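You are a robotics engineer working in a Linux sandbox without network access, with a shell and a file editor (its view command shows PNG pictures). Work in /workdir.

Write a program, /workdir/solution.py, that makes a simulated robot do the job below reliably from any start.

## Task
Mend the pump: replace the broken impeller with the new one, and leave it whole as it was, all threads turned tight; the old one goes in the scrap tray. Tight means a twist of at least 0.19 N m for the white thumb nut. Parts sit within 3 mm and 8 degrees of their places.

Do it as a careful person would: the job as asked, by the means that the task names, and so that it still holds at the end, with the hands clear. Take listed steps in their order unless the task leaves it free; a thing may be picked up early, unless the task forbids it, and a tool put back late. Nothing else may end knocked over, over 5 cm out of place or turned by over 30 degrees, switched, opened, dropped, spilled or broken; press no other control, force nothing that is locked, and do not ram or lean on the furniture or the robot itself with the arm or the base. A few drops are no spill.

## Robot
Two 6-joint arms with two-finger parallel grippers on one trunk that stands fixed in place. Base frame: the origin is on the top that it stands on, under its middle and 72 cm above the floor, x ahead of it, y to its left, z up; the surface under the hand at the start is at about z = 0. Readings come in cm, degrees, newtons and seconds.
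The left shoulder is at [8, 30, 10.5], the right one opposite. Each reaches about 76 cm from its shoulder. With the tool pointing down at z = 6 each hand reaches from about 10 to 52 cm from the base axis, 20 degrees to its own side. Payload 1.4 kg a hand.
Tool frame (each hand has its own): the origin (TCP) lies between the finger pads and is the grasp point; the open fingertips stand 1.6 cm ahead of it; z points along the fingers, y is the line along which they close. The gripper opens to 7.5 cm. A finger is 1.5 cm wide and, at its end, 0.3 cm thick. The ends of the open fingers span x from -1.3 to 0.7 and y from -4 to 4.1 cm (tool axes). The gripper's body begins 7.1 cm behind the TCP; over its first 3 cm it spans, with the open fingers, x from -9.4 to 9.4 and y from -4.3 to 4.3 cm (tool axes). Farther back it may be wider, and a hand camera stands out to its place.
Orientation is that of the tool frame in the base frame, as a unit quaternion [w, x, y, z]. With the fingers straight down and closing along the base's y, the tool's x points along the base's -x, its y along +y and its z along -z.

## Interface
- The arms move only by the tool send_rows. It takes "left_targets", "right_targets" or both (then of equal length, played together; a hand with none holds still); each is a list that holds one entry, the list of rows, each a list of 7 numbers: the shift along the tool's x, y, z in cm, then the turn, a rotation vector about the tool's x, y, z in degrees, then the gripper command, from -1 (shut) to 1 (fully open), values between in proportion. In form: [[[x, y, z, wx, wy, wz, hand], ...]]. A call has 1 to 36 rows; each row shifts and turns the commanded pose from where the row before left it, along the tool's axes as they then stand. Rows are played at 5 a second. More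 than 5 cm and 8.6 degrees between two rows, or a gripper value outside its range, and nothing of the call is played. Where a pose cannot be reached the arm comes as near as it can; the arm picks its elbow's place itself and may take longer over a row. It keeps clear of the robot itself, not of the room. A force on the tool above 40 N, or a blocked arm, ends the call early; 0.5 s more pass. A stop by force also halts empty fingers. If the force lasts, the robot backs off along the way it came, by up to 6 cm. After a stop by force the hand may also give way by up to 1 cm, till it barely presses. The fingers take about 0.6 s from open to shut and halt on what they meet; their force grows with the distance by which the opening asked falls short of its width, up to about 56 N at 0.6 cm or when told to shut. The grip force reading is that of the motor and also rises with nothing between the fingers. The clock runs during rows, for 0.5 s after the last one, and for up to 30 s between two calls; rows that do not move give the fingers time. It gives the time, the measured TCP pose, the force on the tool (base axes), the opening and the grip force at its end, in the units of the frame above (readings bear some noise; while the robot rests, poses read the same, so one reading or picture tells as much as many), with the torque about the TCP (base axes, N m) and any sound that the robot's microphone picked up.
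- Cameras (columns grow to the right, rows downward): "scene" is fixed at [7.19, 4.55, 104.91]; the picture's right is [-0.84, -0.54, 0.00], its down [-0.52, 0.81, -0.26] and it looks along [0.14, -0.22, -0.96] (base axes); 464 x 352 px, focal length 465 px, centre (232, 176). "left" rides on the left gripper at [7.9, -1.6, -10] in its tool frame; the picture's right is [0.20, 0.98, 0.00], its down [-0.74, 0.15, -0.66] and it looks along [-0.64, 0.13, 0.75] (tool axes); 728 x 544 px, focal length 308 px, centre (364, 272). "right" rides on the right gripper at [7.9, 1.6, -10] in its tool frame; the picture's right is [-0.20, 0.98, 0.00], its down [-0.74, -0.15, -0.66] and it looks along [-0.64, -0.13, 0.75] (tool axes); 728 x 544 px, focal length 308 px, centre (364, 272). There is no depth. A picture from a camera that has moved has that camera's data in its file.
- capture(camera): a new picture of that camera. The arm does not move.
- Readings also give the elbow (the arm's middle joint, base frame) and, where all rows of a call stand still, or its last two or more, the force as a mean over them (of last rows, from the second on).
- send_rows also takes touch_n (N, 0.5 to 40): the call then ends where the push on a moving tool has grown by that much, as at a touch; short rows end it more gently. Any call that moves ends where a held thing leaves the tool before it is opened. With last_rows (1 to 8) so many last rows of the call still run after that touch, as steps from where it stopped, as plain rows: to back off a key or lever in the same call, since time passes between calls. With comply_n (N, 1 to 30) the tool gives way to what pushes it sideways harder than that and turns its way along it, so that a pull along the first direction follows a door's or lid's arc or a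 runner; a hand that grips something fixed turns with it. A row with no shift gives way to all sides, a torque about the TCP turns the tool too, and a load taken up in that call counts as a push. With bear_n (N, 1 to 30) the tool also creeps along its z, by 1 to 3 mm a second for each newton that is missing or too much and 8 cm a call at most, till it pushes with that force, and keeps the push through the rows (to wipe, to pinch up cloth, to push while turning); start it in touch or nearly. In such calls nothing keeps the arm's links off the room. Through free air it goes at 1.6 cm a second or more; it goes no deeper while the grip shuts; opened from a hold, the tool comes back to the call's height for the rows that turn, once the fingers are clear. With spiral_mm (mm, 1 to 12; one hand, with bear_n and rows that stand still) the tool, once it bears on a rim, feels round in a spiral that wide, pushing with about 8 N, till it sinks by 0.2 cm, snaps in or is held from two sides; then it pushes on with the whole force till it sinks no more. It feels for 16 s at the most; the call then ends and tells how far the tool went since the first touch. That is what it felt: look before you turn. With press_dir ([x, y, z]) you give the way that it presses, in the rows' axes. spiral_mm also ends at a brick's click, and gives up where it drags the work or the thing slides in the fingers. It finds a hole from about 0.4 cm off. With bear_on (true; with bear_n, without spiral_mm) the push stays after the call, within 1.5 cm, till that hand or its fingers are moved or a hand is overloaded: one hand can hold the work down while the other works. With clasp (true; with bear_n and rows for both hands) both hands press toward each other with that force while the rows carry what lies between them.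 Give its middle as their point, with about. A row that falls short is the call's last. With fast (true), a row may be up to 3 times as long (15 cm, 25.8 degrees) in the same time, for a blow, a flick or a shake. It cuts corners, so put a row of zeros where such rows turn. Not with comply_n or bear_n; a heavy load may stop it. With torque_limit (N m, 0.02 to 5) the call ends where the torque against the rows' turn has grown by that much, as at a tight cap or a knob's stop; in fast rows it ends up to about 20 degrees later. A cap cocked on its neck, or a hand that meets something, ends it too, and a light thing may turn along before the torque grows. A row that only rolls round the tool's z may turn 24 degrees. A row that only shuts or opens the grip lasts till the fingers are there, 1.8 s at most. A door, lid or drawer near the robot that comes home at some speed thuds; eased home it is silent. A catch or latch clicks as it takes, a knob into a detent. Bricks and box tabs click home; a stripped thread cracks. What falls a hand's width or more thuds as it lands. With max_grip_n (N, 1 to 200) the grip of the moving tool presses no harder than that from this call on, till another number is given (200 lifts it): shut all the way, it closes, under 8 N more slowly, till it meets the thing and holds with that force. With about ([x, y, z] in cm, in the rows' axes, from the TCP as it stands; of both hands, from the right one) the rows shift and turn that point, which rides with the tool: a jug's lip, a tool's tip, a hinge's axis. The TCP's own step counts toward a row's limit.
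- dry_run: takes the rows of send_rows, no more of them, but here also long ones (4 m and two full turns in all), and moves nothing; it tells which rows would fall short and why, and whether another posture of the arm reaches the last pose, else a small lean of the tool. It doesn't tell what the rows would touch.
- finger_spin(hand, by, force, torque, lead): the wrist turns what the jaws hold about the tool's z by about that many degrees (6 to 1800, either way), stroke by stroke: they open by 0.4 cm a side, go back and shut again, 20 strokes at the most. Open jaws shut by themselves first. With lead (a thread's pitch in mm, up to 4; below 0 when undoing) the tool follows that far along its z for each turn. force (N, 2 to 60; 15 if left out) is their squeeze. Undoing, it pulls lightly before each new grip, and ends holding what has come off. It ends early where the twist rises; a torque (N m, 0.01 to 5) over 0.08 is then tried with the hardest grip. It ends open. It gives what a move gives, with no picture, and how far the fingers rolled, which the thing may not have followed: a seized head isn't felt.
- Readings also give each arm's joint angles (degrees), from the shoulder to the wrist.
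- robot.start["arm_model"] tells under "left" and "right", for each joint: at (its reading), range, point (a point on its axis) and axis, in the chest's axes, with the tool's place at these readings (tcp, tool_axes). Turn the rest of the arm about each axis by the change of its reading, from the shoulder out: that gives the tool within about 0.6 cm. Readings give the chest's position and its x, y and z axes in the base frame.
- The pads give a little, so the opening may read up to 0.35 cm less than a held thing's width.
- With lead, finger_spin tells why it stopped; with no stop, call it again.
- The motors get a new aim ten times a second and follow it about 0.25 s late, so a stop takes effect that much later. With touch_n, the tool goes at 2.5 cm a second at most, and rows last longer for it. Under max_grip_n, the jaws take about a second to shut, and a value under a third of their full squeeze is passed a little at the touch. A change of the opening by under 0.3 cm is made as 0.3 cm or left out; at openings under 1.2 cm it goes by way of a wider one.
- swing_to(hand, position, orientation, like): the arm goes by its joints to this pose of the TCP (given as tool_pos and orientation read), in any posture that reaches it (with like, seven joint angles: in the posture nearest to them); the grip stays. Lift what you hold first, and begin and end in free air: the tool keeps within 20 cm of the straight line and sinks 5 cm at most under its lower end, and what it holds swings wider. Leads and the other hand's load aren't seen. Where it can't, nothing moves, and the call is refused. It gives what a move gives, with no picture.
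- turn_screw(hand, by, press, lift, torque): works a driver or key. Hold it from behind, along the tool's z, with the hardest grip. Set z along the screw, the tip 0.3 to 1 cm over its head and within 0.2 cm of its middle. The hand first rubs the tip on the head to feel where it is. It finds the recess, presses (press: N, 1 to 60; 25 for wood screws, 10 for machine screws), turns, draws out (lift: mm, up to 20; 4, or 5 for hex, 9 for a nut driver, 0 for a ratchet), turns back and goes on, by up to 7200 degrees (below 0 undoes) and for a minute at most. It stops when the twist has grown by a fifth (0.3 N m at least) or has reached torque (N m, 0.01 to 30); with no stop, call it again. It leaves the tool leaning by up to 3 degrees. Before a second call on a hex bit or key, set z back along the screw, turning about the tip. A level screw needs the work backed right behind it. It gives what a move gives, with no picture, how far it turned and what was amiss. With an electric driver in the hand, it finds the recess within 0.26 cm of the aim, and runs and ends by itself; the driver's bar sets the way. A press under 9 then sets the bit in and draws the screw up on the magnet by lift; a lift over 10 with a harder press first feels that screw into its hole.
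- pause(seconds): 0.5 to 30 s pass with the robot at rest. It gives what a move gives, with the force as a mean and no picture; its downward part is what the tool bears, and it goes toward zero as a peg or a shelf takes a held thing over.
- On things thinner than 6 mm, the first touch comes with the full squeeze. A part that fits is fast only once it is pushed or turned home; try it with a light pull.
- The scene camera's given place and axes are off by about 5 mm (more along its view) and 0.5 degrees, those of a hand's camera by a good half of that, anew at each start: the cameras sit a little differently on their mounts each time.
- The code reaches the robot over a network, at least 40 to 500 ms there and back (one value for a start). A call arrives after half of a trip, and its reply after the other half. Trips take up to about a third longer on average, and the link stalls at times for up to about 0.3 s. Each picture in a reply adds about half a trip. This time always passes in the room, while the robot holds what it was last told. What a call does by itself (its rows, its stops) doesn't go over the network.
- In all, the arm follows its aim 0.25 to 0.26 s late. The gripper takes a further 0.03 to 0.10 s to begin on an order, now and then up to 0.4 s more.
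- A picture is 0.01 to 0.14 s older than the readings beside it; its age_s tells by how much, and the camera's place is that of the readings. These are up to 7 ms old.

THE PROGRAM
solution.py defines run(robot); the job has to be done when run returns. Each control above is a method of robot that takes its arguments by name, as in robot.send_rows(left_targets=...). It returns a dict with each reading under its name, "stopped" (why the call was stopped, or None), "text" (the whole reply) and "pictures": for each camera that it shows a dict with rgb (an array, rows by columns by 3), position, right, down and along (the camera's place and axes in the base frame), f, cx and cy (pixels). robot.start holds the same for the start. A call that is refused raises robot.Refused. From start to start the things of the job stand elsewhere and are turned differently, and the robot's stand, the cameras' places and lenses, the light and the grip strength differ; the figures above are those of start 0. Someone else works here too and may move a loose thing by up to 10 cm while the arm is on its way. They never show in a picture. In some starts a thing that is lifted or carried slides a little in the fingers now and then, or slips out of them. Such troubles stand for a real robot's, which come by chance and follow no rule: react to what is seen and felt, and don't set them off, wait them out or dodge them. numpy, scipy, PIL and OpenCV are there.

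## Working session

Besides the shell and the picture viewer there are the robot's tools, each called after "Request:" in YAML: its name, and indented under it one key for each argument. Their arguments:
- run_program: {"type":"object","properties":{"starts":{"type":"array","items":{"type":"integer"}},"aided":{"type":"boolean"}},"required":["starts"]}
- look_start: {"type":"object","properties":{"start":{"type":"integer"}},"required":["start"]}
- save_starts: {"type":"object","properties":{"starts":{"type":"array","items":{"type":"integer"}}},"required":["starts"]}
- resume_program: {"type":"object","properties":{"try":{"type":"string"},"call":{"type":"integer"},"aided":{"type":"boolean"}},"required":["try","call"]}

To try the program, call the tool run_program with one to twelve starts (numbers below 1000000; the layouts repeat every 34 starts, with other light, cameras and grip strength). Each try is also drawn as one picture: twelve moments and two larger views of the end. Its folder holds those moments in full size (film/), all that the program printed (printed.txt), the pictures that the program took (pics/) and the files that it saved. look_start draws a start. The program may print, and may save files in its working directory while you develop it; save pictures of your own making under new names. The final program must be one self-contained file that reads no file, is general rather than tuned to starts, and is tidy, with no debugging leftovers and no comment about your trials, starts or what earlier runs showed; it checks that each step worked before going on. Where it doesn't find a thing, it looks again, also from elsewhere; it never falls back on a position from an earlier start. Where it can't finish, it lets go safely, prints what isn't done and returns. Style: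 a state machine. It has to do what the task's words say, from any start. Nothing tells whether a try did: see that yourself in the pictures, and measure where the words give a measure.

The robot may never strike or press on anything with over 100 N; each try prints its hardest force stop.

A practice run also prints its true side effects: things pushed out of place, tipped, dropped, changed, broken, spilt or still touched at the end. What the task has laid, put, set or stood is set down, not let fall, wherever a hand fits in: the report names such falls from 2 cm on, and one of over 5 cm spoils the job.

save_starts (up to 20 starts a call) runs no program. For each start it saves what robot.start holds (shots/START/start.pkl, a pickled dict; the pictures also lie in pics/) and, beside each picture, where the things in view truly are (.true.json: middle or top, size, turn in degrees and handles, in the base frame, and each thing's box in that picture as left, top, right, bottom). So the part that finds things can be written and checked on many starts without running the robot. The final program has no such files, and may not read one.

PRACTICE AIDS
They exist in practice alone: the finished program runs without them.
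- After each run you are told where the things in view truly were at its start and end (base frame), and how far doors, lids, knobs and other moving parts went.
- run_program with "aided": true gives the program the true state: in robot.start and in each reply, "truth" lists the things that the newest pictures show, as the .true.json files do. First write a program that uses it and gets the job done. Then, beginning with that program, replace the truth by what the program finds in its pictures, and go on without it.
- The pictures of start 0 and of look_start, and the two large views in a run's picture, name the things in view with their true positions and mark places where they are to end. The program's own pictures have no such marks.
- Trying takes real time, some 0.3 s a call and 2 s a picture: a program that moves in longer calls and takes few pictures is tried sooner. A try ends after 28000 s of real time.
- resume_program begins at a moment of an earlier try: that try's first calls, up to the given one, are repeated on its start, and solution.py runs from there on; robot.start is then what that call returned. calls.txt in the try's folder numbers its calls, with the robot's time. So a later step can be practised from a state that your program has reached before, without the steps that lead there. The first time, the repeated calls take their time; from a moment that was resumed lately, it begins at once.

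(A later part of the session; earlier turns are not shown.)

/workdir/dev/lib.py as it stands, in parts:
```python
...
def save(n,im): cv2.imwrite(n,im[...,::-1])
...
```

```bash
cd /workdir; ls runs/042_start5108 runs/042_start5108/film; head -5 runs/042_start5108/calls.txt | cut -c1-200; grep -il snap runs/042_start51*/calls.txt
```

```text
runs/042_start5108:
calls.txt
film
film.png
pics
printed.txt
solution.py

runs/042_start5108/film:
00_0s.png
01_34s.png
02_83s.png
03_136s.png
04_203s.png
05_307s.png
06_431s.png
07_604s.png
08_835s.png
09_979s.png
10_1151s.png
11_1342s.png
1 0.1 s capture
2 10.8 s send_rows
3 13.7 s send_rows
4 14.7 s send_rows
5 17.8 s send_rows
```

```bash
cd /workdir && cat > dev/ends.py <<'E'
import sys,glob
from PIL import Image,ImageDraw
ds=sorted(glob.glob(sys.argv[1])); W,H=420,318
m=Image.new('RGB',(W*4,H*((len(ds)+3)//4)))
for i,d in enumerate(ds):
    f=Image.open(d+'/film.png').convert('RGB').crop((56,600,583,1000)).resize((W,H),Image.LANCZOS)
    ImageDraw.Draw(f).text((4,4),d[-9:],fill=(255,255,0)); m.paste(f,(W*(i%4),H*(i//4)))
m.save('/tmp/ends.png')
E
python3 dev/ends.py 'runs/042_start*'
```

```text
(no output)
```

View /tmp/ends.png

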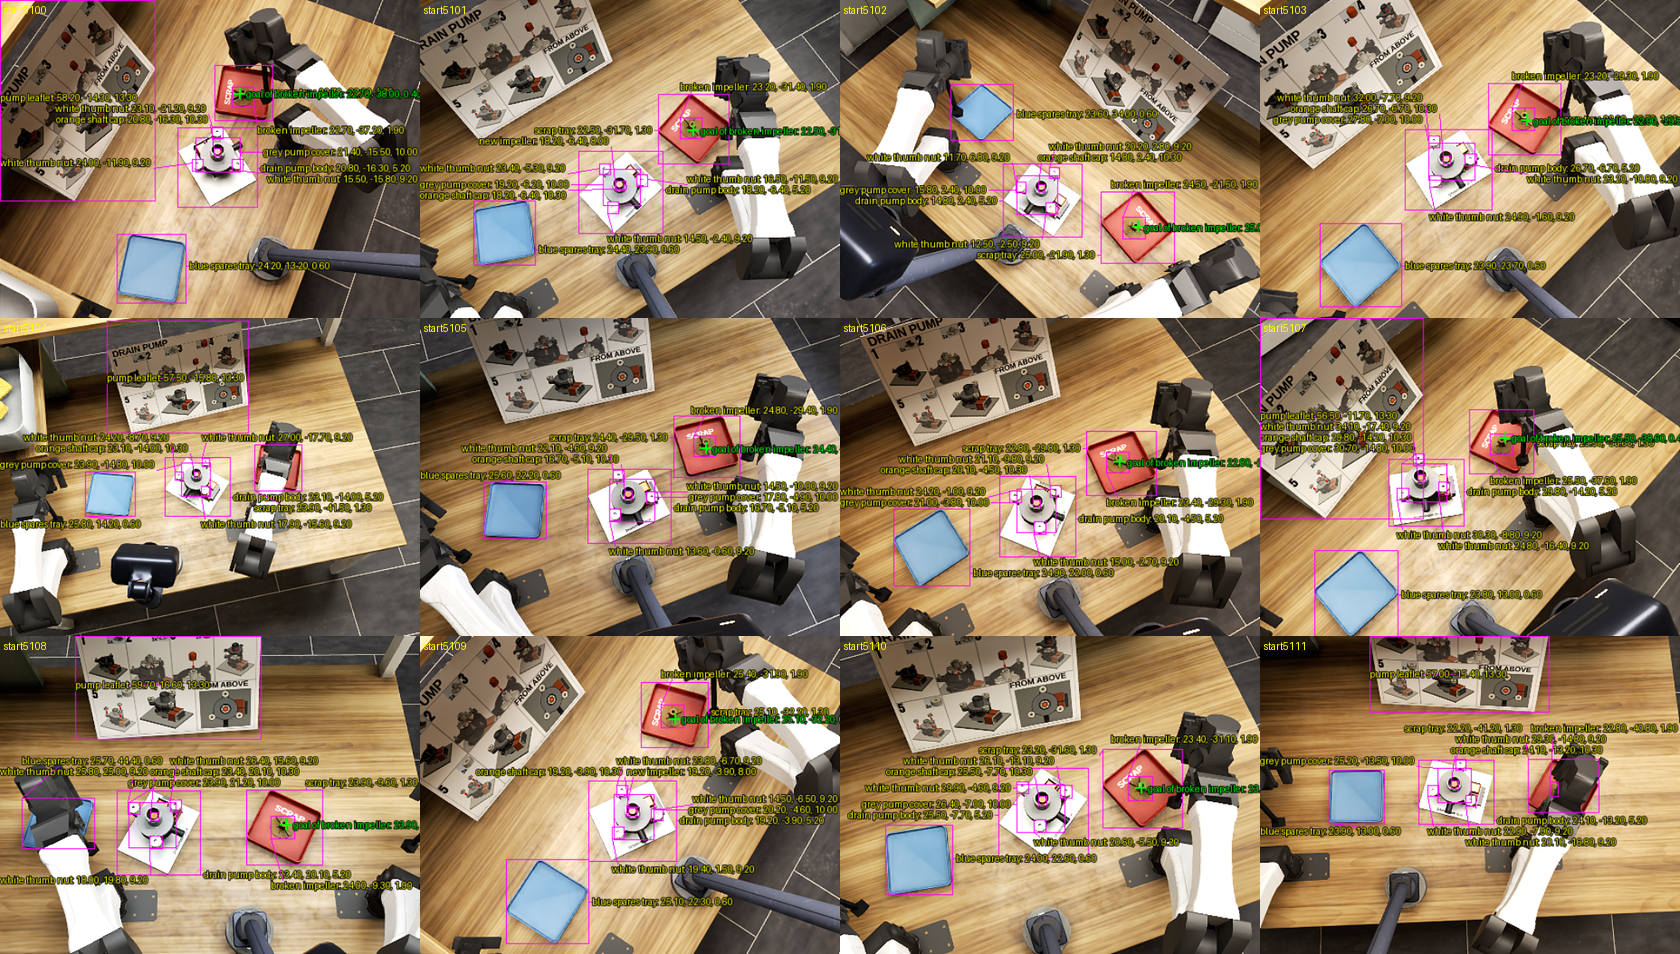

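```bash
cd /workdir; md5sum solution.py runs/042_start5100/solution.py
```

```text
c1f0d52cdade117cc2cc9928a0894538  solution.py
c1f0d52cdade117cc2cc9928a0894538  runs/042_start5100/solution.py
```

Request:
run_program:
  starts: [5112,5113,5114,5115,5116,5117,5118,5119,5120,5121,5122]

```text
start 5112: the program ran to its end; ended at 1096 s after 466 calls; force stops 0; side effects: none; picture: runs/043_start5112/film.png
truly, at the start (base frame, cm): drain pump body middle [32.4, -14.6, 5.2], turned -112.0 degrees; new impeller middle [24.9, 13.6, 1.9], turned -84.0 degrees; grey pump cover middle [33.4, -15.0, 10.0], turned -112.0 degrees; white thumb nut middle [37.4, -16.7, 9.2], turned -112.0 degrees; white thumb nut middle [31.6, -9.3, 9.2], turned -112.0 degrees; white thumb nut middle [28.1, -17.9, 9.2], turned -112.0 degrees; scrap tray top [25.0, -41.9, 0.4], turned -79.0 degrees; blue spares tray middle [24.9, 13.6, 0.6], turned -84.0 degrees; pump leaflet middle [56.5, -14.6, 13.3], turned -84.0 degrees; scrap tray middle [25.0, -41.9, 1.3], turned -79.0 degrees
truly, at the end (base frame, cm): drain pump body middle [32.3, -14.6, 5.2], turned -112.0 degrees; new impeller middle [32.3, -14.6, 8.0], turned -112.0 degrees; grey pump cover middle [33.3, -15.1, 10.0], turned -112.0 degrees; orange shaft cap middle [32.3, -14.6, 10.3], turned -112.0 degrees; white thumb nut middle [37.3, -16.7, 9.2], turned -47.0 degrees; white thumb nut middle [31.6, -9.3, 9.2], turned -148.0 degrees; white thumb nut middle [28.0, -17.9, 9.2], turned -150.0 degrees; scrap tray middle [25.0, -41.9, 1.3], turned -79.0 degrees; blue spares tray middle [24.9, 13.6, 0.6], turned -84.0 degrees; pump leaflet middle [56.5, -14.6, 13.3], turned -84.0 degrees
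The wrist reads 0.41 N m on thumb nut 1.
The wrist reads 0.41 N m on thumb nut 2.
The wrist reads 0.44 N m on thumb nut 3.
The pump is mended.

start 5113: the program ran to its end; ended at 1335 s after 516 calls; force stops 0; side effects: none; picture: runs/043_start5113/film.png
truly, at the start (base frame, cm): drain pump body middle [27.0, -11.5, 5.2], turned -81.0 degrees; new impeller middle [25.7, 13.4, 1.9], turned -89.0 degrees; grey pump cover middle [28.1, -11.4, 10.0], turned -81.0 degrees; orange shaft cap middle [27.0, -11.5, 10.3], turned -81.0 degrees; white thumb nut middle [32.3, -10.7, 9.2], turned -81.0 degrees; white thumb nut middle [23.6, -7.4, 9.2], turned -81.0 degrees; white thumb nut middle [25.1, -16.6, 9.2], turned -81.0 degrees; scrap tray top [23.9, -41.2, 0.4], turned -79.0 degrees; blue spares tray middle [25.7, 13.4, 0.6], turned -89.0 degrees; scrap tray middle [23.9, -41.2, 1.3], turned -79.0 degrees; pump leaflet middle [56.2, -12.2, 13.3], turned -95.0 degrees
truly, at the end (base frame, cm): drain pump body middle [26.9, -11.6, 5.2], turned -80.0 degrees; new impeller middle [26.9, -11.5, 8.0], turned -141.0 degrees; grey pump cover middle [28.0, -11.3, 10.0], turned -80.0 degrees; orange shaft cap middle [26.9, -11.6, 10.3], turned -80.0 degrees; white thumb nut middle [32.2, -10.6, 9.2], turned -117.0 degrees; white thumb nut middle [23.4, -7.4, 9.2], turned -122.0 degrees; white thumb nut middle [25.0, -16.6, 9.2], turned -107.0 degrees; broken impeller middle [24.1, -40.1, 1.9], turned -111.0 degrees; scrap tray top [23.9, -41.2, 0.4], turned -79.0 degrees; scrap tray middle [23.9, -41.2, 1.3], turned -79.0 degrees; blue spares tray middle [25.7, 13.4, 0.6], turned -89.0 degrees; pump leaflet middle [56.2, -12.2, 13.3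], turned -95.0 degrees
fit_new_impeller: the new impeller is not home
The wrist reads 0.41 N m on thumb nut 1.
The wrist reads 0.44 N m on thumb nut 2.
The wrist reads 0.42 N m on thumb nut 3.
The pump is mended.

start 5114: the program ran to its end; ended at 1233 s after 494 calls; force stops 0; side effects: none; picture: runs/043_start5114/film.png
truly, at the start (base frame, cm): drain pump body middle [24.9, -6.7, 5.2], turned -65.0 degrees; new impeller middle [24.7, 23.0, 1.9], turned -108.0 degrees; grey pump cover middle [25.9, -6.2, 10.0], turned -65.0 degrees; orange shaft cap middle [24.9, -6.7, 10.3], turned -65.0 degrees; white thumb nut middle [29.8, -4.4, 9.2], turned -65.0 degrees; white thumb nut middle [20.5, -3.6, 9.2], turned -65.0 degrees; white thumb nut middle [24.4, -12.0, 9.2], turned -65.0 degrees; blue spares tray middle [24.7, 23.0, 0.6], turned -108.0 degrees; scrap tray middle [23.5, -28.2, 1.3], turned -100.0 degrees; pump leaflet middle [57.8, -2.7, 13.3], turned -83.0 degrees
truly, at the end (base frame, cm): drain pump body middle [24.9, -6.6, 5.2], turned -66.0 degrees; new impeller middle [25.0, -6.6, 8.0], turned -125.0 degrees; grey pump cover middle [25.9, -6.1, 10.0], turned -66.0 degrees; orange shaft cap middle [24.9, -6.6, 10.3], turned -64.0 degrees; white thumb nut middle [29.8, -4.3, 9.2], turned 52.0 degrees; white thumb nut middle [20.5, -3.4, 9.2], turned -102.0 degrees; white thumb nut middle [24.4, -12.0, 9.2], turned -103.0 degrees; broken impeller middle [23.9, -28.0, 1.9], turned -49.0 degrees; scrap tray top [23.5, -28.2, 0.4], turned -100.0 degrees; scrap tray middle [23.5, -28.2, 1.3], turned -100.0 degrees; blue spares tray middle [24.7, 23.0, 0.6], turned -108.0 degrees
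The wrist reads 0.41 N m on thumb nut 1.
The wrist reads 0.42 N m on thumb nut 2.
The wrist reads 0.45 N m on thumb nut 3.
The pump is mended.

start 5115: the program ran to its end; ended at 1306 s after 484 calls; force stops 0; side effects: none; picture: runs/043_start5115/film.png
truly, at the start (base frame, cm): drain pump body middle [29.3, -15.1, 5.2], turned -100.0 degrees; new impeller middle [26.0, 13.8, 1.9], turned -102.0 degrees; grey pump cover middle [30.4, -15.3, 10.0], turned -100.0 degrees; orange shaft cap middle [29.3, -15.1, 10.3], turned -100.0 degrees; white thumb nut middle [34.7, -16.0, 9.2], turned -100.0 degrees; white thumb nut middle [27.5, -10.0, 9.2], turned -100.0 degrees; white thumb nut middle [25.9, -19.2, 9.2], turned -100.0 degrees; blue spares tray middle [26.0, 13.8, 0.6], turned -102.0 degrees; pump leaflet middle [58.6, -15.3, 13.3], turned -86.0 degrees; scrap tray middle [22.1, -41.3, 1.3], turned -83.0 degrees
truly, at the end (base frame, cm): drain pump body middle [28.7, -15.1, 5.2], turned -97.0 degrees; grey pump cover middle [29.7, -15.3, 10.0], turned -97.0 degrees; orange shaft cap middle [28.7, -15.1, 10.3], turned -94.0 degrees; white thumb nut middle [34.0, -15.8, 9.2], turned -126.0 degrees; white thumb nut middle [26.6, -10.2, 9.2], turned -140.0 degrees; white thumb nut middle [25.4, -19.5, 9.2], turned -127.0 degrees; broken impeller middle [24.3, -42.5, 1.9], turned -164.0 degrees; scrap tray middle [22.1, -41.3, 1.3], turned -83.0 degrees; blue spares tray middle [26.0, 13.8, 0.6], turned -102.0 degrees; pump leaflet middle [58.6, -15.3, 13.3], turned -86.0 degrees
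The wrist reads 0.43 N m on thumb nut 1.
The wrist reads 0.43 N m on thumb nut 2.
The wrist reads 0.42 N m on thumb nut 3.
The pump is mended.

start 5116: the program ran to its end; ended at 1251 s after 490 calls; force stops 0; side effects: none; picture: runs/043_start5116/film.png
truly, at the start (base frame, cm): drain pump body middle [30.2, -11.6, 5.2], turned -125.0 degrees; new impeller middle [25.5, 13.7, 1.9], turned -91.0 degrees; grey pump cover middle [31.1, -12.3, 10.0], turned -125.0 degrees; orange shaft cap middle [30.2, -11.6, 10.3], turned -125.0 degrees; white thumb nut middle [34.7, -14.7, 9.2], turned -125.0 degrees; white thumb nut middle [30.7, -6.3, 9.2], turned -125.0 degrees; white thumb nut middle [25.4, -13.9, 9.2], turned -125.0 degrees; scrap tray top [22.6, -40.6, 0.4], turned -100.0 degrees; blue spares tray middle [25.5, 13.7, 0.6], turned -91.0 degrees; pump leaflet middle [57.0, -14.8, 13.3], turned -101.0 degrees; scrap tray middle [22.6, -40.6, 1.3], turned -100.0 degrees
truly, at the end (base frame, cm): drain pump body middle [30.1, -11.7, 5.2], turned -126.0 degrees; new impeller middle [30.1, -11.7, 8.0], turned -126.0 degrees; grey pump cover middle [30.9, -12.4, 10.0], turned -126.0 degrees; orange shaft cap middle [30.1, -11.7, 10.3], turned -126.0 degrees; white thumb nut middle [34.5, -14.8, 9.2], turned -170.0 degrees; white thumb nut middle [30.6, -6.3, 9.2], turned -136.0 degrees; white thumb nut middle [25.2, -13.9, 9.2], turned -153.0 degrees; scrap tray middle [22.6, -40.6, 1.3], turned -100.0 degrees; blue spares tray middle [25.5, 13.7, 0.6], turned -91.0 degrees; pump leaflet middle [57.0, -14.8, 13.3], turned -101.0 degrees
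The wrist reads 0.45 N m on thumb nut 1.
The wrist reads 0.43 N m on thumb nut 2.
The wrist reads 0.43 N m on thumb nut 3.
The pump is mended.

start 5117: the program ran to its end; ended at 1089 s after 454 calls; force stops 0; side effects: none; picture: runs/043_start5117/film.png
truly, at the start (base frame, cm): drain pump body middle [35.1, 18.8, 5.2], turned -113.0 degrees; new impeller middle [25.7, 44.4, 1.9], turned -78.0 degrees; grey pump cover middle [36.1, 18.4, 10.0], turned -113.0 degrees; orange shaft cap middle [35.1, 18.8, 10.3], turned -113.0 degrees; white thumb nut middle [40.0, 16.7, 9.2], turned -113.0 degrees; white thumb nut middle [34.4, 24.2, 9.2], turned -113.0 degrees; white thumb nut middle [30.7, 15.6, 9.2], turned -113.0 degrees; scrap tray top [25.8, -9.8, 0.4], turned -115.0 degrees; blue spares tray middle [25.7, 44.4, 0.6], turned -78.0 degrees; pump leaflet middle [59.4, 13.9, 13.3], turned -94.0 degrees; scrap tray middle [25.8, -9.8, 1.3], turned -115.0 degrees
truly, at the end (base frame, cm): drain pump body middle [34.8, 19.2, 5.2], turned -112.0 degrees; grey pump cover middle [35.8, 18.8, 10.0], turned -113.0 degrees; white thumb nut middle [39.8, 17.1, 9.2], turned -137.0 degrees; white thumb nut middle [34.1, 24.5, 9.2], turned -157.0 degrees; white thumb nut middle [30.5, 15.9, 9.2], turned -141.0 degrees; broken impeller middle [25.8, -9.4, 1.9], turned -156.0 degrees; scrap tray top [25.8, -9.8, 0.4], turned -115.0 degrees; blue spares tray middle [25.7, 44.4, 0.6], turned -78.0 degrees; scrap tray middle [25.8, -9.8, 1.3], turned -115.0 degrees; pump leaflet middle [59.4, 13.9, 13.3], turned -94.0 degrees
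The wrist reads 0.46 N m on thumb nut 1.
The wrist reads 0.43 N m on thumb nut 2.
The wrist reads 0.41 N m on thumb nut 3.
The pump is mended.

start 5118: the program ran to its end; ended at 1308 s after 489 calls; force stops 0; side effects: none; picture: runs/043_start5118/film.png
truly, at the start (base frame, cm): drain pump body middle [32.5, -6.5, 5.2], turned -49.0 degrees; new impeller middle [24.6, 17.9, 1.9], turned -90.0 degrees; grey pump cover middle [33.4, -5.8, 10.0], turned -49.0 degrees; orange shaft cap middle [32.5, -6.5, 10.3], turned -49.0 degrees; white thumb nut middle [36.6, -2.9, 9.2], turned -49.0 degrees; white thumb nut middle [27.4, -4.7, 9.2], turned -49.0 degrees; white thumb nut middle [33.5, -11.8, 9.2], turned -49.0 degrees; scrap tray top [23.5, -34.9, 0.4], turned -74.0 degrees; blue spares tray middle [24.6, 17.9, 0.6], turned -90.0 degrees; scrap tray middle [23.5, -34.9, 1.3], turned -74.0 degrees; pump leaflet middle [57.5, -8.0, 13.3], turned -88.0 degrees
truly, at the end (base frame, cm): drain pump body middle [32.5, -6.3, 5.2], turned -51.0 degrees; new impeller middle [32.6, -6.3, 8.0], turned -171.0 degrees; grey pump cover middle [33.5, -5.7, 10.0], turned -51.0 degrees; orange shaft cap middle [32.5, -6.3, 10.3], turned -51.0 degrees; white thumb nut middle [36.7, -2.9, 9.2], turned -21.0 degrees; white thumb nut middle [27.5, -4.4, 9.2], turned -69.0 degrees; white thumb nut middle [33.4, -11.6, 9.2], turned -94.0 degrees; broken impeller middle [23.5, -34.6, 1.9], turned -43.0 degrees; scrap tray top [23.5, -34.9, 0.4], turned -74.0 degrees; scrap tray middle [23.5, -34.9, 1.3], turned -74.0 degrees; blue spares tray middle [24.6, 17.9, 0.6], turned -90.0 degrees
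The wrist reads 0.42 N m on thumb nut 1.
The wrist reads 0.42 N m on thumb nut 2.
The wrist reads 0.45 N m on thumb nut 3.
The pump is mended.

start 5119: the program ran to its end; ended at 1220 s after 483 calls; force stops 0; side effects: none; picture: runs/043_start5119/film.png
truly, at the start (base frame, cm): drain pump body middle [22.6, -17.3, 5.2], turned -24.0 degrees; new impeller middle [24.4, 14.2, 1.9], turned -105.0 degrees; grey pump cover middle [23.0, -16.3, 10.0], turned -24.0 degrees; orange shaft cap middle [22.6, -17.3, 10.3], turned -24.0 degrees; white thumb nut middle [24.7, -12.4, 9.2], turned -24.0 degrees; white thumb nut middle [17.2, -17.9, 9.2], turned -24.0 degrees; white thumb nut middle [25.8, -21.7, 9.2], turned -24.0 degrees; scrap tray top [22.3, -40.5, 0.4], turned -90.0 degrees; blue spares tray middle [24.4, 14.2, 0.6], turned -105.0 degrees; scrap tray middle [22.3, -40.5, 1.3], turned -90.0 degrees; pump leaflet middle [58.3, -11.9, 13.3], turned -95.0 degrees
truly, at the end (base frame, cm): drain pump body middle [21.9, -17.5, 5.2], turned -23.0 degrees; grey pump cover middle [22.4, -16.4, 10.0], turned -22.0 degrees; orange shaft cap middle [21.9, -17.5, 10.3], turned -29.0 degrees; white thumb nut middle [24.0, -12.5, 9.2], turned -54.0 degrees; white thumb nut middle [16.6, -18.2, 9.2], turned 11.0 degrees; white thumb nut middle [25.2, -21.8, 9.2], turned -55.0 degrees; broken impeller middle [22.5, -40.5, 1.9], turned -54.0 degrees; scrap tray middle [22.3, -40.5, 1.3], turned -90.0 degrees; blue spares tray middle [24.4, 14.2, 0.6], turned -105.0 degrees; pump leaflet middle [58.3, -11.9, 13.3], turned -95.0 degrees
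The wrist reads 0.45 N m on thumb nut 1.
The wrist reads 0.44 N m on thumb nut 2.
The wrist reads 0.43 N m on thumb nut 3.
The pump is mended.

start 5120: the program ran to its end; ended at 1204 s after 474 calls; force stops 0; side effects: none; picture: runs/043_start5120/film.png
truly, at the start (base frame, cm): drain pump body middle [20.9, -7.8, 5.2], turned -129.0 degrees; new impeller middle [23.9, 18.1, 1.9], turned -92.0 degrees; grey pump cover middle [21.7, -8.5, 10.0], turned -129.0 degrees; orange shaft cap middle [20.9, -7.8, 10.3], turned -129.0 degrees; white thumb nut middle [25.1, -11.2, 9.2], turned -129.0 degrees; white thumb nut middle [21.8, -2.5, 9.2], turned -129.0 degrees; white thumb nut middle [15.8, -9.7, 9.2], turned -129.0 degrees; scrap tray top [21.9, -34.4, 0.4], turned -96.0 degrees; blue spares tray middle [23.9, 18.1, 0.6], turned -92.0 degrees; scrap tray middle [21.9, -34.4, 1.3], turned -96.0 degrees; pump leaflet middle [56.6, -8.6, 13.3], turned -94.0 degrees
truly, at the end (base frame, cm): drain pump body middle [20.8, -7.9, 5.2], turned -129.0 degrees; new impeller middle [20.8, -7.9, 8.0], turned -9.0 degrees; grey pump cover middle [21.6, -8.6, 10.0], turned -129.0 degrees; orange shaft cap middle [20.8, -7.9, 10.3], turned -130.0 degrees; white thumb nut middle [25.1, -11.3, 9.2], turned -167.0 degrees; white thumb nut middle [21.7, -2.6, 9.2], turned -159.0 degrees; white thumb nut middle [15.8, -9.9, 9.2], turned 151.0 degrees; broken impeller middle [22.4, -33.4, 1.9], turned -137.0 degrees; scrap tray top [21.9, -34.4, 0.4], turned -96.0 degrees; scrap tray middle [21.9, -34.4, 1.3], turned -96.0 degrees; blue spares tray middle [23.9, 18.1, 0.6], turned -92.0 degrees; pump leaflet middle [56.6, -8.6, 13.3],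 turned -94.0 degrees
screw_on_nut: the thumb nut 1 is not where it was
The wrist reads 0.44 N m on thumb nut 1.
The wrist reads 0.45 N m on thumb nut 2.
The wrist reads 0.42 N m on thumb nut 3.
The pump is mended.

start 5121: the program ran to its end; ended at 1209 s after 500 calls; force stops 0; side effects: none; picture: runs/043_start5121/film.png
truly, at the start (base frame, cm): drain pump body middle [21.3, -11.5, 5.2], turned -136.0 degrees; new impeller middle [23.8, 13.9, 1.9], turned -109.0 degrees; grey pump cover middle [22.0, -12.3, 10.0], turned -136.0 degrees; orange shaft cap middle [21.3, -11.5, 10.3], turned -136.0 degrees; white thumb nut middle [25.0, -15.3, 9.2], turned -136.0 degrees; white thumb nut middle [22.7, -6.3, 9.2], turned -136.0 degrees; white thumb nut middle [16.0, -12.8, 9.2], turned -136.0 degrees; scrap tray top [24.8, -42.0, 0.4], turned -82.0 degrees; blue spares tray middle [23.8, 13.9, 0.6], turned -109.0 degrees; scrap tray middle [24.8, -42.0, 1.3], turned -82.0 degrees; pump leaflet middle [57.7, -13.9, 13.3], turned -92.0 degrees
truly, at the end (base frame, cm): drain pump body middle [20.5, -11.4, 5.2], turned -132.0 degrees; new impeller middle [20.5, -11.4, 8.0], turned -132.0 degrees; grey pump cover middle [21.2, -12.2, 10.0], turned -131.0 degrees; orange shaft cap middle [20.5, -11.4, 10.3], turned -132.0 degrees; white thumb nut middle [24.5, -15.0, 9.2], turned -80.0 degrees; white thumb nut middle [21.6, -6.1, 9.2], turned -71.0 degrees; white thumb nut middle [15.4, -13.1, 9.2], turned -137.0 degrees; scrap tray middle [24.8, -42.0, 1.3], turned -82.0 degrees; blue spares tray middle [23.8, 13.9, 0.6], turned -109.0 degrees; pump leaflet middle [57.7, -13.9, 13.3], turned -92.0 degrees
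fit_cover: the cover is not where it was
The wrist reads 0.45 N m on thumb nut 1.
The wrist reads 0.43 N m on thumb nut 2.
The wrist reads 0.45 N m on thumb nut 3.
The pump is mended.

start 5122: the program ran to its end; ended at 1314 s after 497 calls; force stops 0; side effects: none; picture: runs/043_start5122/film.png
truly, at the start (base frame, cm): drain pump body middle [18.1, -3.3, 5.2], turned -57.0 degrees; new impeller middle [26.1, 27.1, 1.9], turned -90.0 degrees; grey pump cover middle [19.0, -2.7, 10.0], turned -57.0 degrees; orange shaft cap middle [18.1, -3.3, 10.3], turned -57.0 degrees; white thumb nut middle [22.6, -0.3, 9.2], turned -57.0 degrees; white thumb nut middle [13.2, -0.8, 9.2], turned -57.0 degrees; white thumb nut middle [18.4, -8.7, 9.2], turned -57.0 degrees; scrap tray top [23.3, -23.6, 0.4], turned -93.0 degrees; blue spares tray middle [26.1, 27.1, 0.6], turned -90.0 degrees; scrap tray middle [23.3, -23.6, 1.3], turned -93.0 degrees; pump leaflet middle [56.2, -0.7, 13.3], turned -94.0 degrees
truly, at the end (base frame, cm): drain pump body middle [17.7, -3.9, 5.2], turned -53.0 degrees; new impeller middle [17.7, -3.9, 8.0], turned -113.0 degrees; grey pump cover middle [18.5, -3.2, 10.0], turned -53.0 degrees; orange shaft cap middle [17.7, -3.9, 10.3], turned -50.0 degrees; white thumb nut middle [22.0, -0.6, 9.2], turned -97.0 degrees; white thumb nut middle [12.7, -1.8, 9.2], turned -64.0 degrees; white thumb nut middle [18.4, -9.2, 9.2], turned -76.0 degrees; broken impeller middle [23.3, -23.0, 1.9], turned -35.0 degrees; scrap tray top [23.3, -23.6, 0.4], turned -93.0 degrees; blue spares tray middle [26.1, 27.1, 0.6], turned -90.0 degrees; scrap tray middle [23.3, -23.6, 1.3], turned -93.0 degrees
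The wrist reads 0.43 N m on thumb nut 1.
The wrist reads 0.43 N m on thumb nut 2.
The wrist reads 0.41 N m on thumb nut 3.
The pump is mended.
```

```bash
cd /workdir && python3 - <<'E'
import glob
from PIL import Image,ImageDraw
m=Image.new('RGB',(464*3,352*2))
for i,s in enumerate((5112,5116,5121)):
    fs=sorted(glob.glob(f'runs/043_start{s}/film/*.png'))
    for j,f in enumerate((fs[-2],fs[-1])):
        im=Image.open(f).convert('RGB'); print(im.size); im=im.resize((464,352)); ImageDraw.Draw(im).text((4,4),f[9:],fill=(255,255,0)); m.paste(im,(464*i,352*j))
m.save('/tmp/m.png')
E
cat src/d_arm.py | sed -n 1,110p; grep -n "HAND" src/c_shapes.py src/a_geometry.py
```

```text
(640, 400)
(640, 400)
(640, 400)
(640, 400)
(640, 400)
(640, 400)
# ---------------------------------------------------------------- an arm

class Trouble(Exception):
    """A step did not work."""


class Moved(Trouble):
    """The pump or a tray is not where it was."""


class Lost(Trouble):
    """A loose part is not where it was."""


class Arm:
    """One arm. Its methods take true poses; pictures of level things correct its readings."""

    JOINTS = (0, 1, 3, 4, 5, 6)
    STIFFNESS = 26.0  # N for each cm that the command lies beyond the tool

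    def __init__(self, robot, side):
        self.robot, self.side = robot, side
        self.mirror = 1 if side == "right" else -1
        model = robot.start["arm_model"][side]
        chest = np.array(robot.start["chest position"], float)
        self.home = np.array(model["at"], float)[list(self.JOINTS)]
        self.limits = np.array(model["range"], float)[list(self.JOINTS)]
        self.axes = np.array(model["axis"], float)[list(self.JOINTS)]
        self.pivots = np.array(model["point"], float)[list(self.JOINTS)] + chest
        turn = Rotation.from_matrix(np.array(model["tool_axes"], float).T).as_rotvec()
        self.home_tool = pose(chest + model["tcp"], np.degrees(turn))
        self.base = self.pivots[0, :2]
        self.errors = np.zeros(12)  # each joint's offset, and its sag under the hand's weight
        self.sightings = []
        ahead = pointing_down(*(self.base + (34, 0)), 11.4, 0)
        self.datum = self.influence(self.solve(ahead), ahead[:3, 3]) * np.c_[[1, 1, 0, 0, 0, 0]]
        self.heard = ""
        self.note(robot.start)
        self.command = self.read.copy()
        self.hand = 1.0
        self.given_mount = inv(self.read) @ camera_pose(robot.start["pictures"][side])
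        self.mount = self.given_mount  # the camera's pose on the hand,
        self.checked = False           # and whether that has been measured

    # ---- readings and kinematics

    def note(self, reply):
        log("REPLY", (self, reply))
        w, x, y, z = reply[self.side + "_orientation"]
        self.read = pose(reply[self.side + "_tool_pos"], np.degrees(Rotation.from_quat([x, y, z, w]).as_rotvec()))
        self.joints = np.array(reply[self.side + "_joint angles"], float)[list(self.JOINTS)]
        self.gap = reply[self.side + "_finger_gap"]
        self.force = np.array(reply[self.side + "_force"], float)
        self.torque = np.array(reply[self.side + "_wrist_torque"], float)
        self.heard += str(reply.get("heard", ""))
        return reply

    def chain(self, joints):
        """The tool's pose, and the joints' axes and pivots, at these joint angles."""
        T, axes, pivots = np.eye(4), [], []
        for axis, pivot, angle in zip(self.axes, self.pivots, joints - self.home):
            axes.append(T[:3, :3] @ axis)
            pivots.append(apply(T, pivot))
            T = T @ pose(pivot, axis * angle) @ pose(-pivot)
        return T @ self.home_tool, np.array(axes), np.array(pivots)

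    def influence(self, joints, point):
        """How a point on the tool shifts and turns for each unit of self.errors."""
        tool, axes, pivots = self.chain(joints)
        motion = np.vstack([np.radians(np.cross(axes, point - pivots)).T, axes.T])
        load = (np.cross(apply(tool, (-3, 0, -11)) - pivots, (0, 0, -1)) * axes).sum(1) / 30
        return np.hstack([motion, motion * load])

    def sensitivity(self, joints, point):
        """The same as against the readings, whose x and y are right with the hand straight ahead."""
        return self.influence(joints, point) - self.datum

    def correction(self, joints):
        """What takes a read pose to the true one at these joint angles."""
        tcp = self.chain(joints)[0][:3, 3]
        error = self.sensitivity(joints, tcp) @ self.errors
        return pose(tcp + error[:3], error[3:]) @ pose(-tcp)

    @property
    def tool(self):
        return self.correction(self.joints) @ self.read

    def solve(self, target, joints=None):
        """The joint angles, elbow up or near the given ones, whose reading is the target; None if out of reach."""
        if joints is None:
            wrist = apply(target, (-4.3, 0, -13))[:2] - self.base
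            swing, reach = bearing(wrist) * self.axes[0, 2], norm(wrist)
            roll = wrap(bearing(wrist) - bearing(-target[:2, 0]))
            joints = np.array([swing, 2.0 * (reach - 27), 90 - 1.5 * (reach - 30), 75, 90, roll])
        for _ in range(25):
            tool, axes, pivots = self.chain(joints)
            error = np.concatenate([target[:3, 3] - tool[:3, 3], turn_of(target @ inv(tool))])
            if norm(error) < 0.01:
                return wrap(joints)
            motion = np.vstack([np.radians(np.cross(axes, tool[:3, 3] - pivots)).T, axes.T])
            step = np.linalg.solve(motion.T @ motion + 1e-4 * np.eye(6), motion.T @ error)
            joints = joints + step * min(1.0, 20 / np.abs(step).max())
        return None

    def as_read(self, target):
        """The reading at which the tool truly is at the target, and its joint angles (None if out of reach)."""
        goal, joints = inv(self.correction(self.joints)) @ target, self.solve(target)
        for _ in range(3):
            if joints is not None:
                goal = inv(self.correction(joints)) @ target
src/c_shapes.py:38:HAND = hand_points()
```

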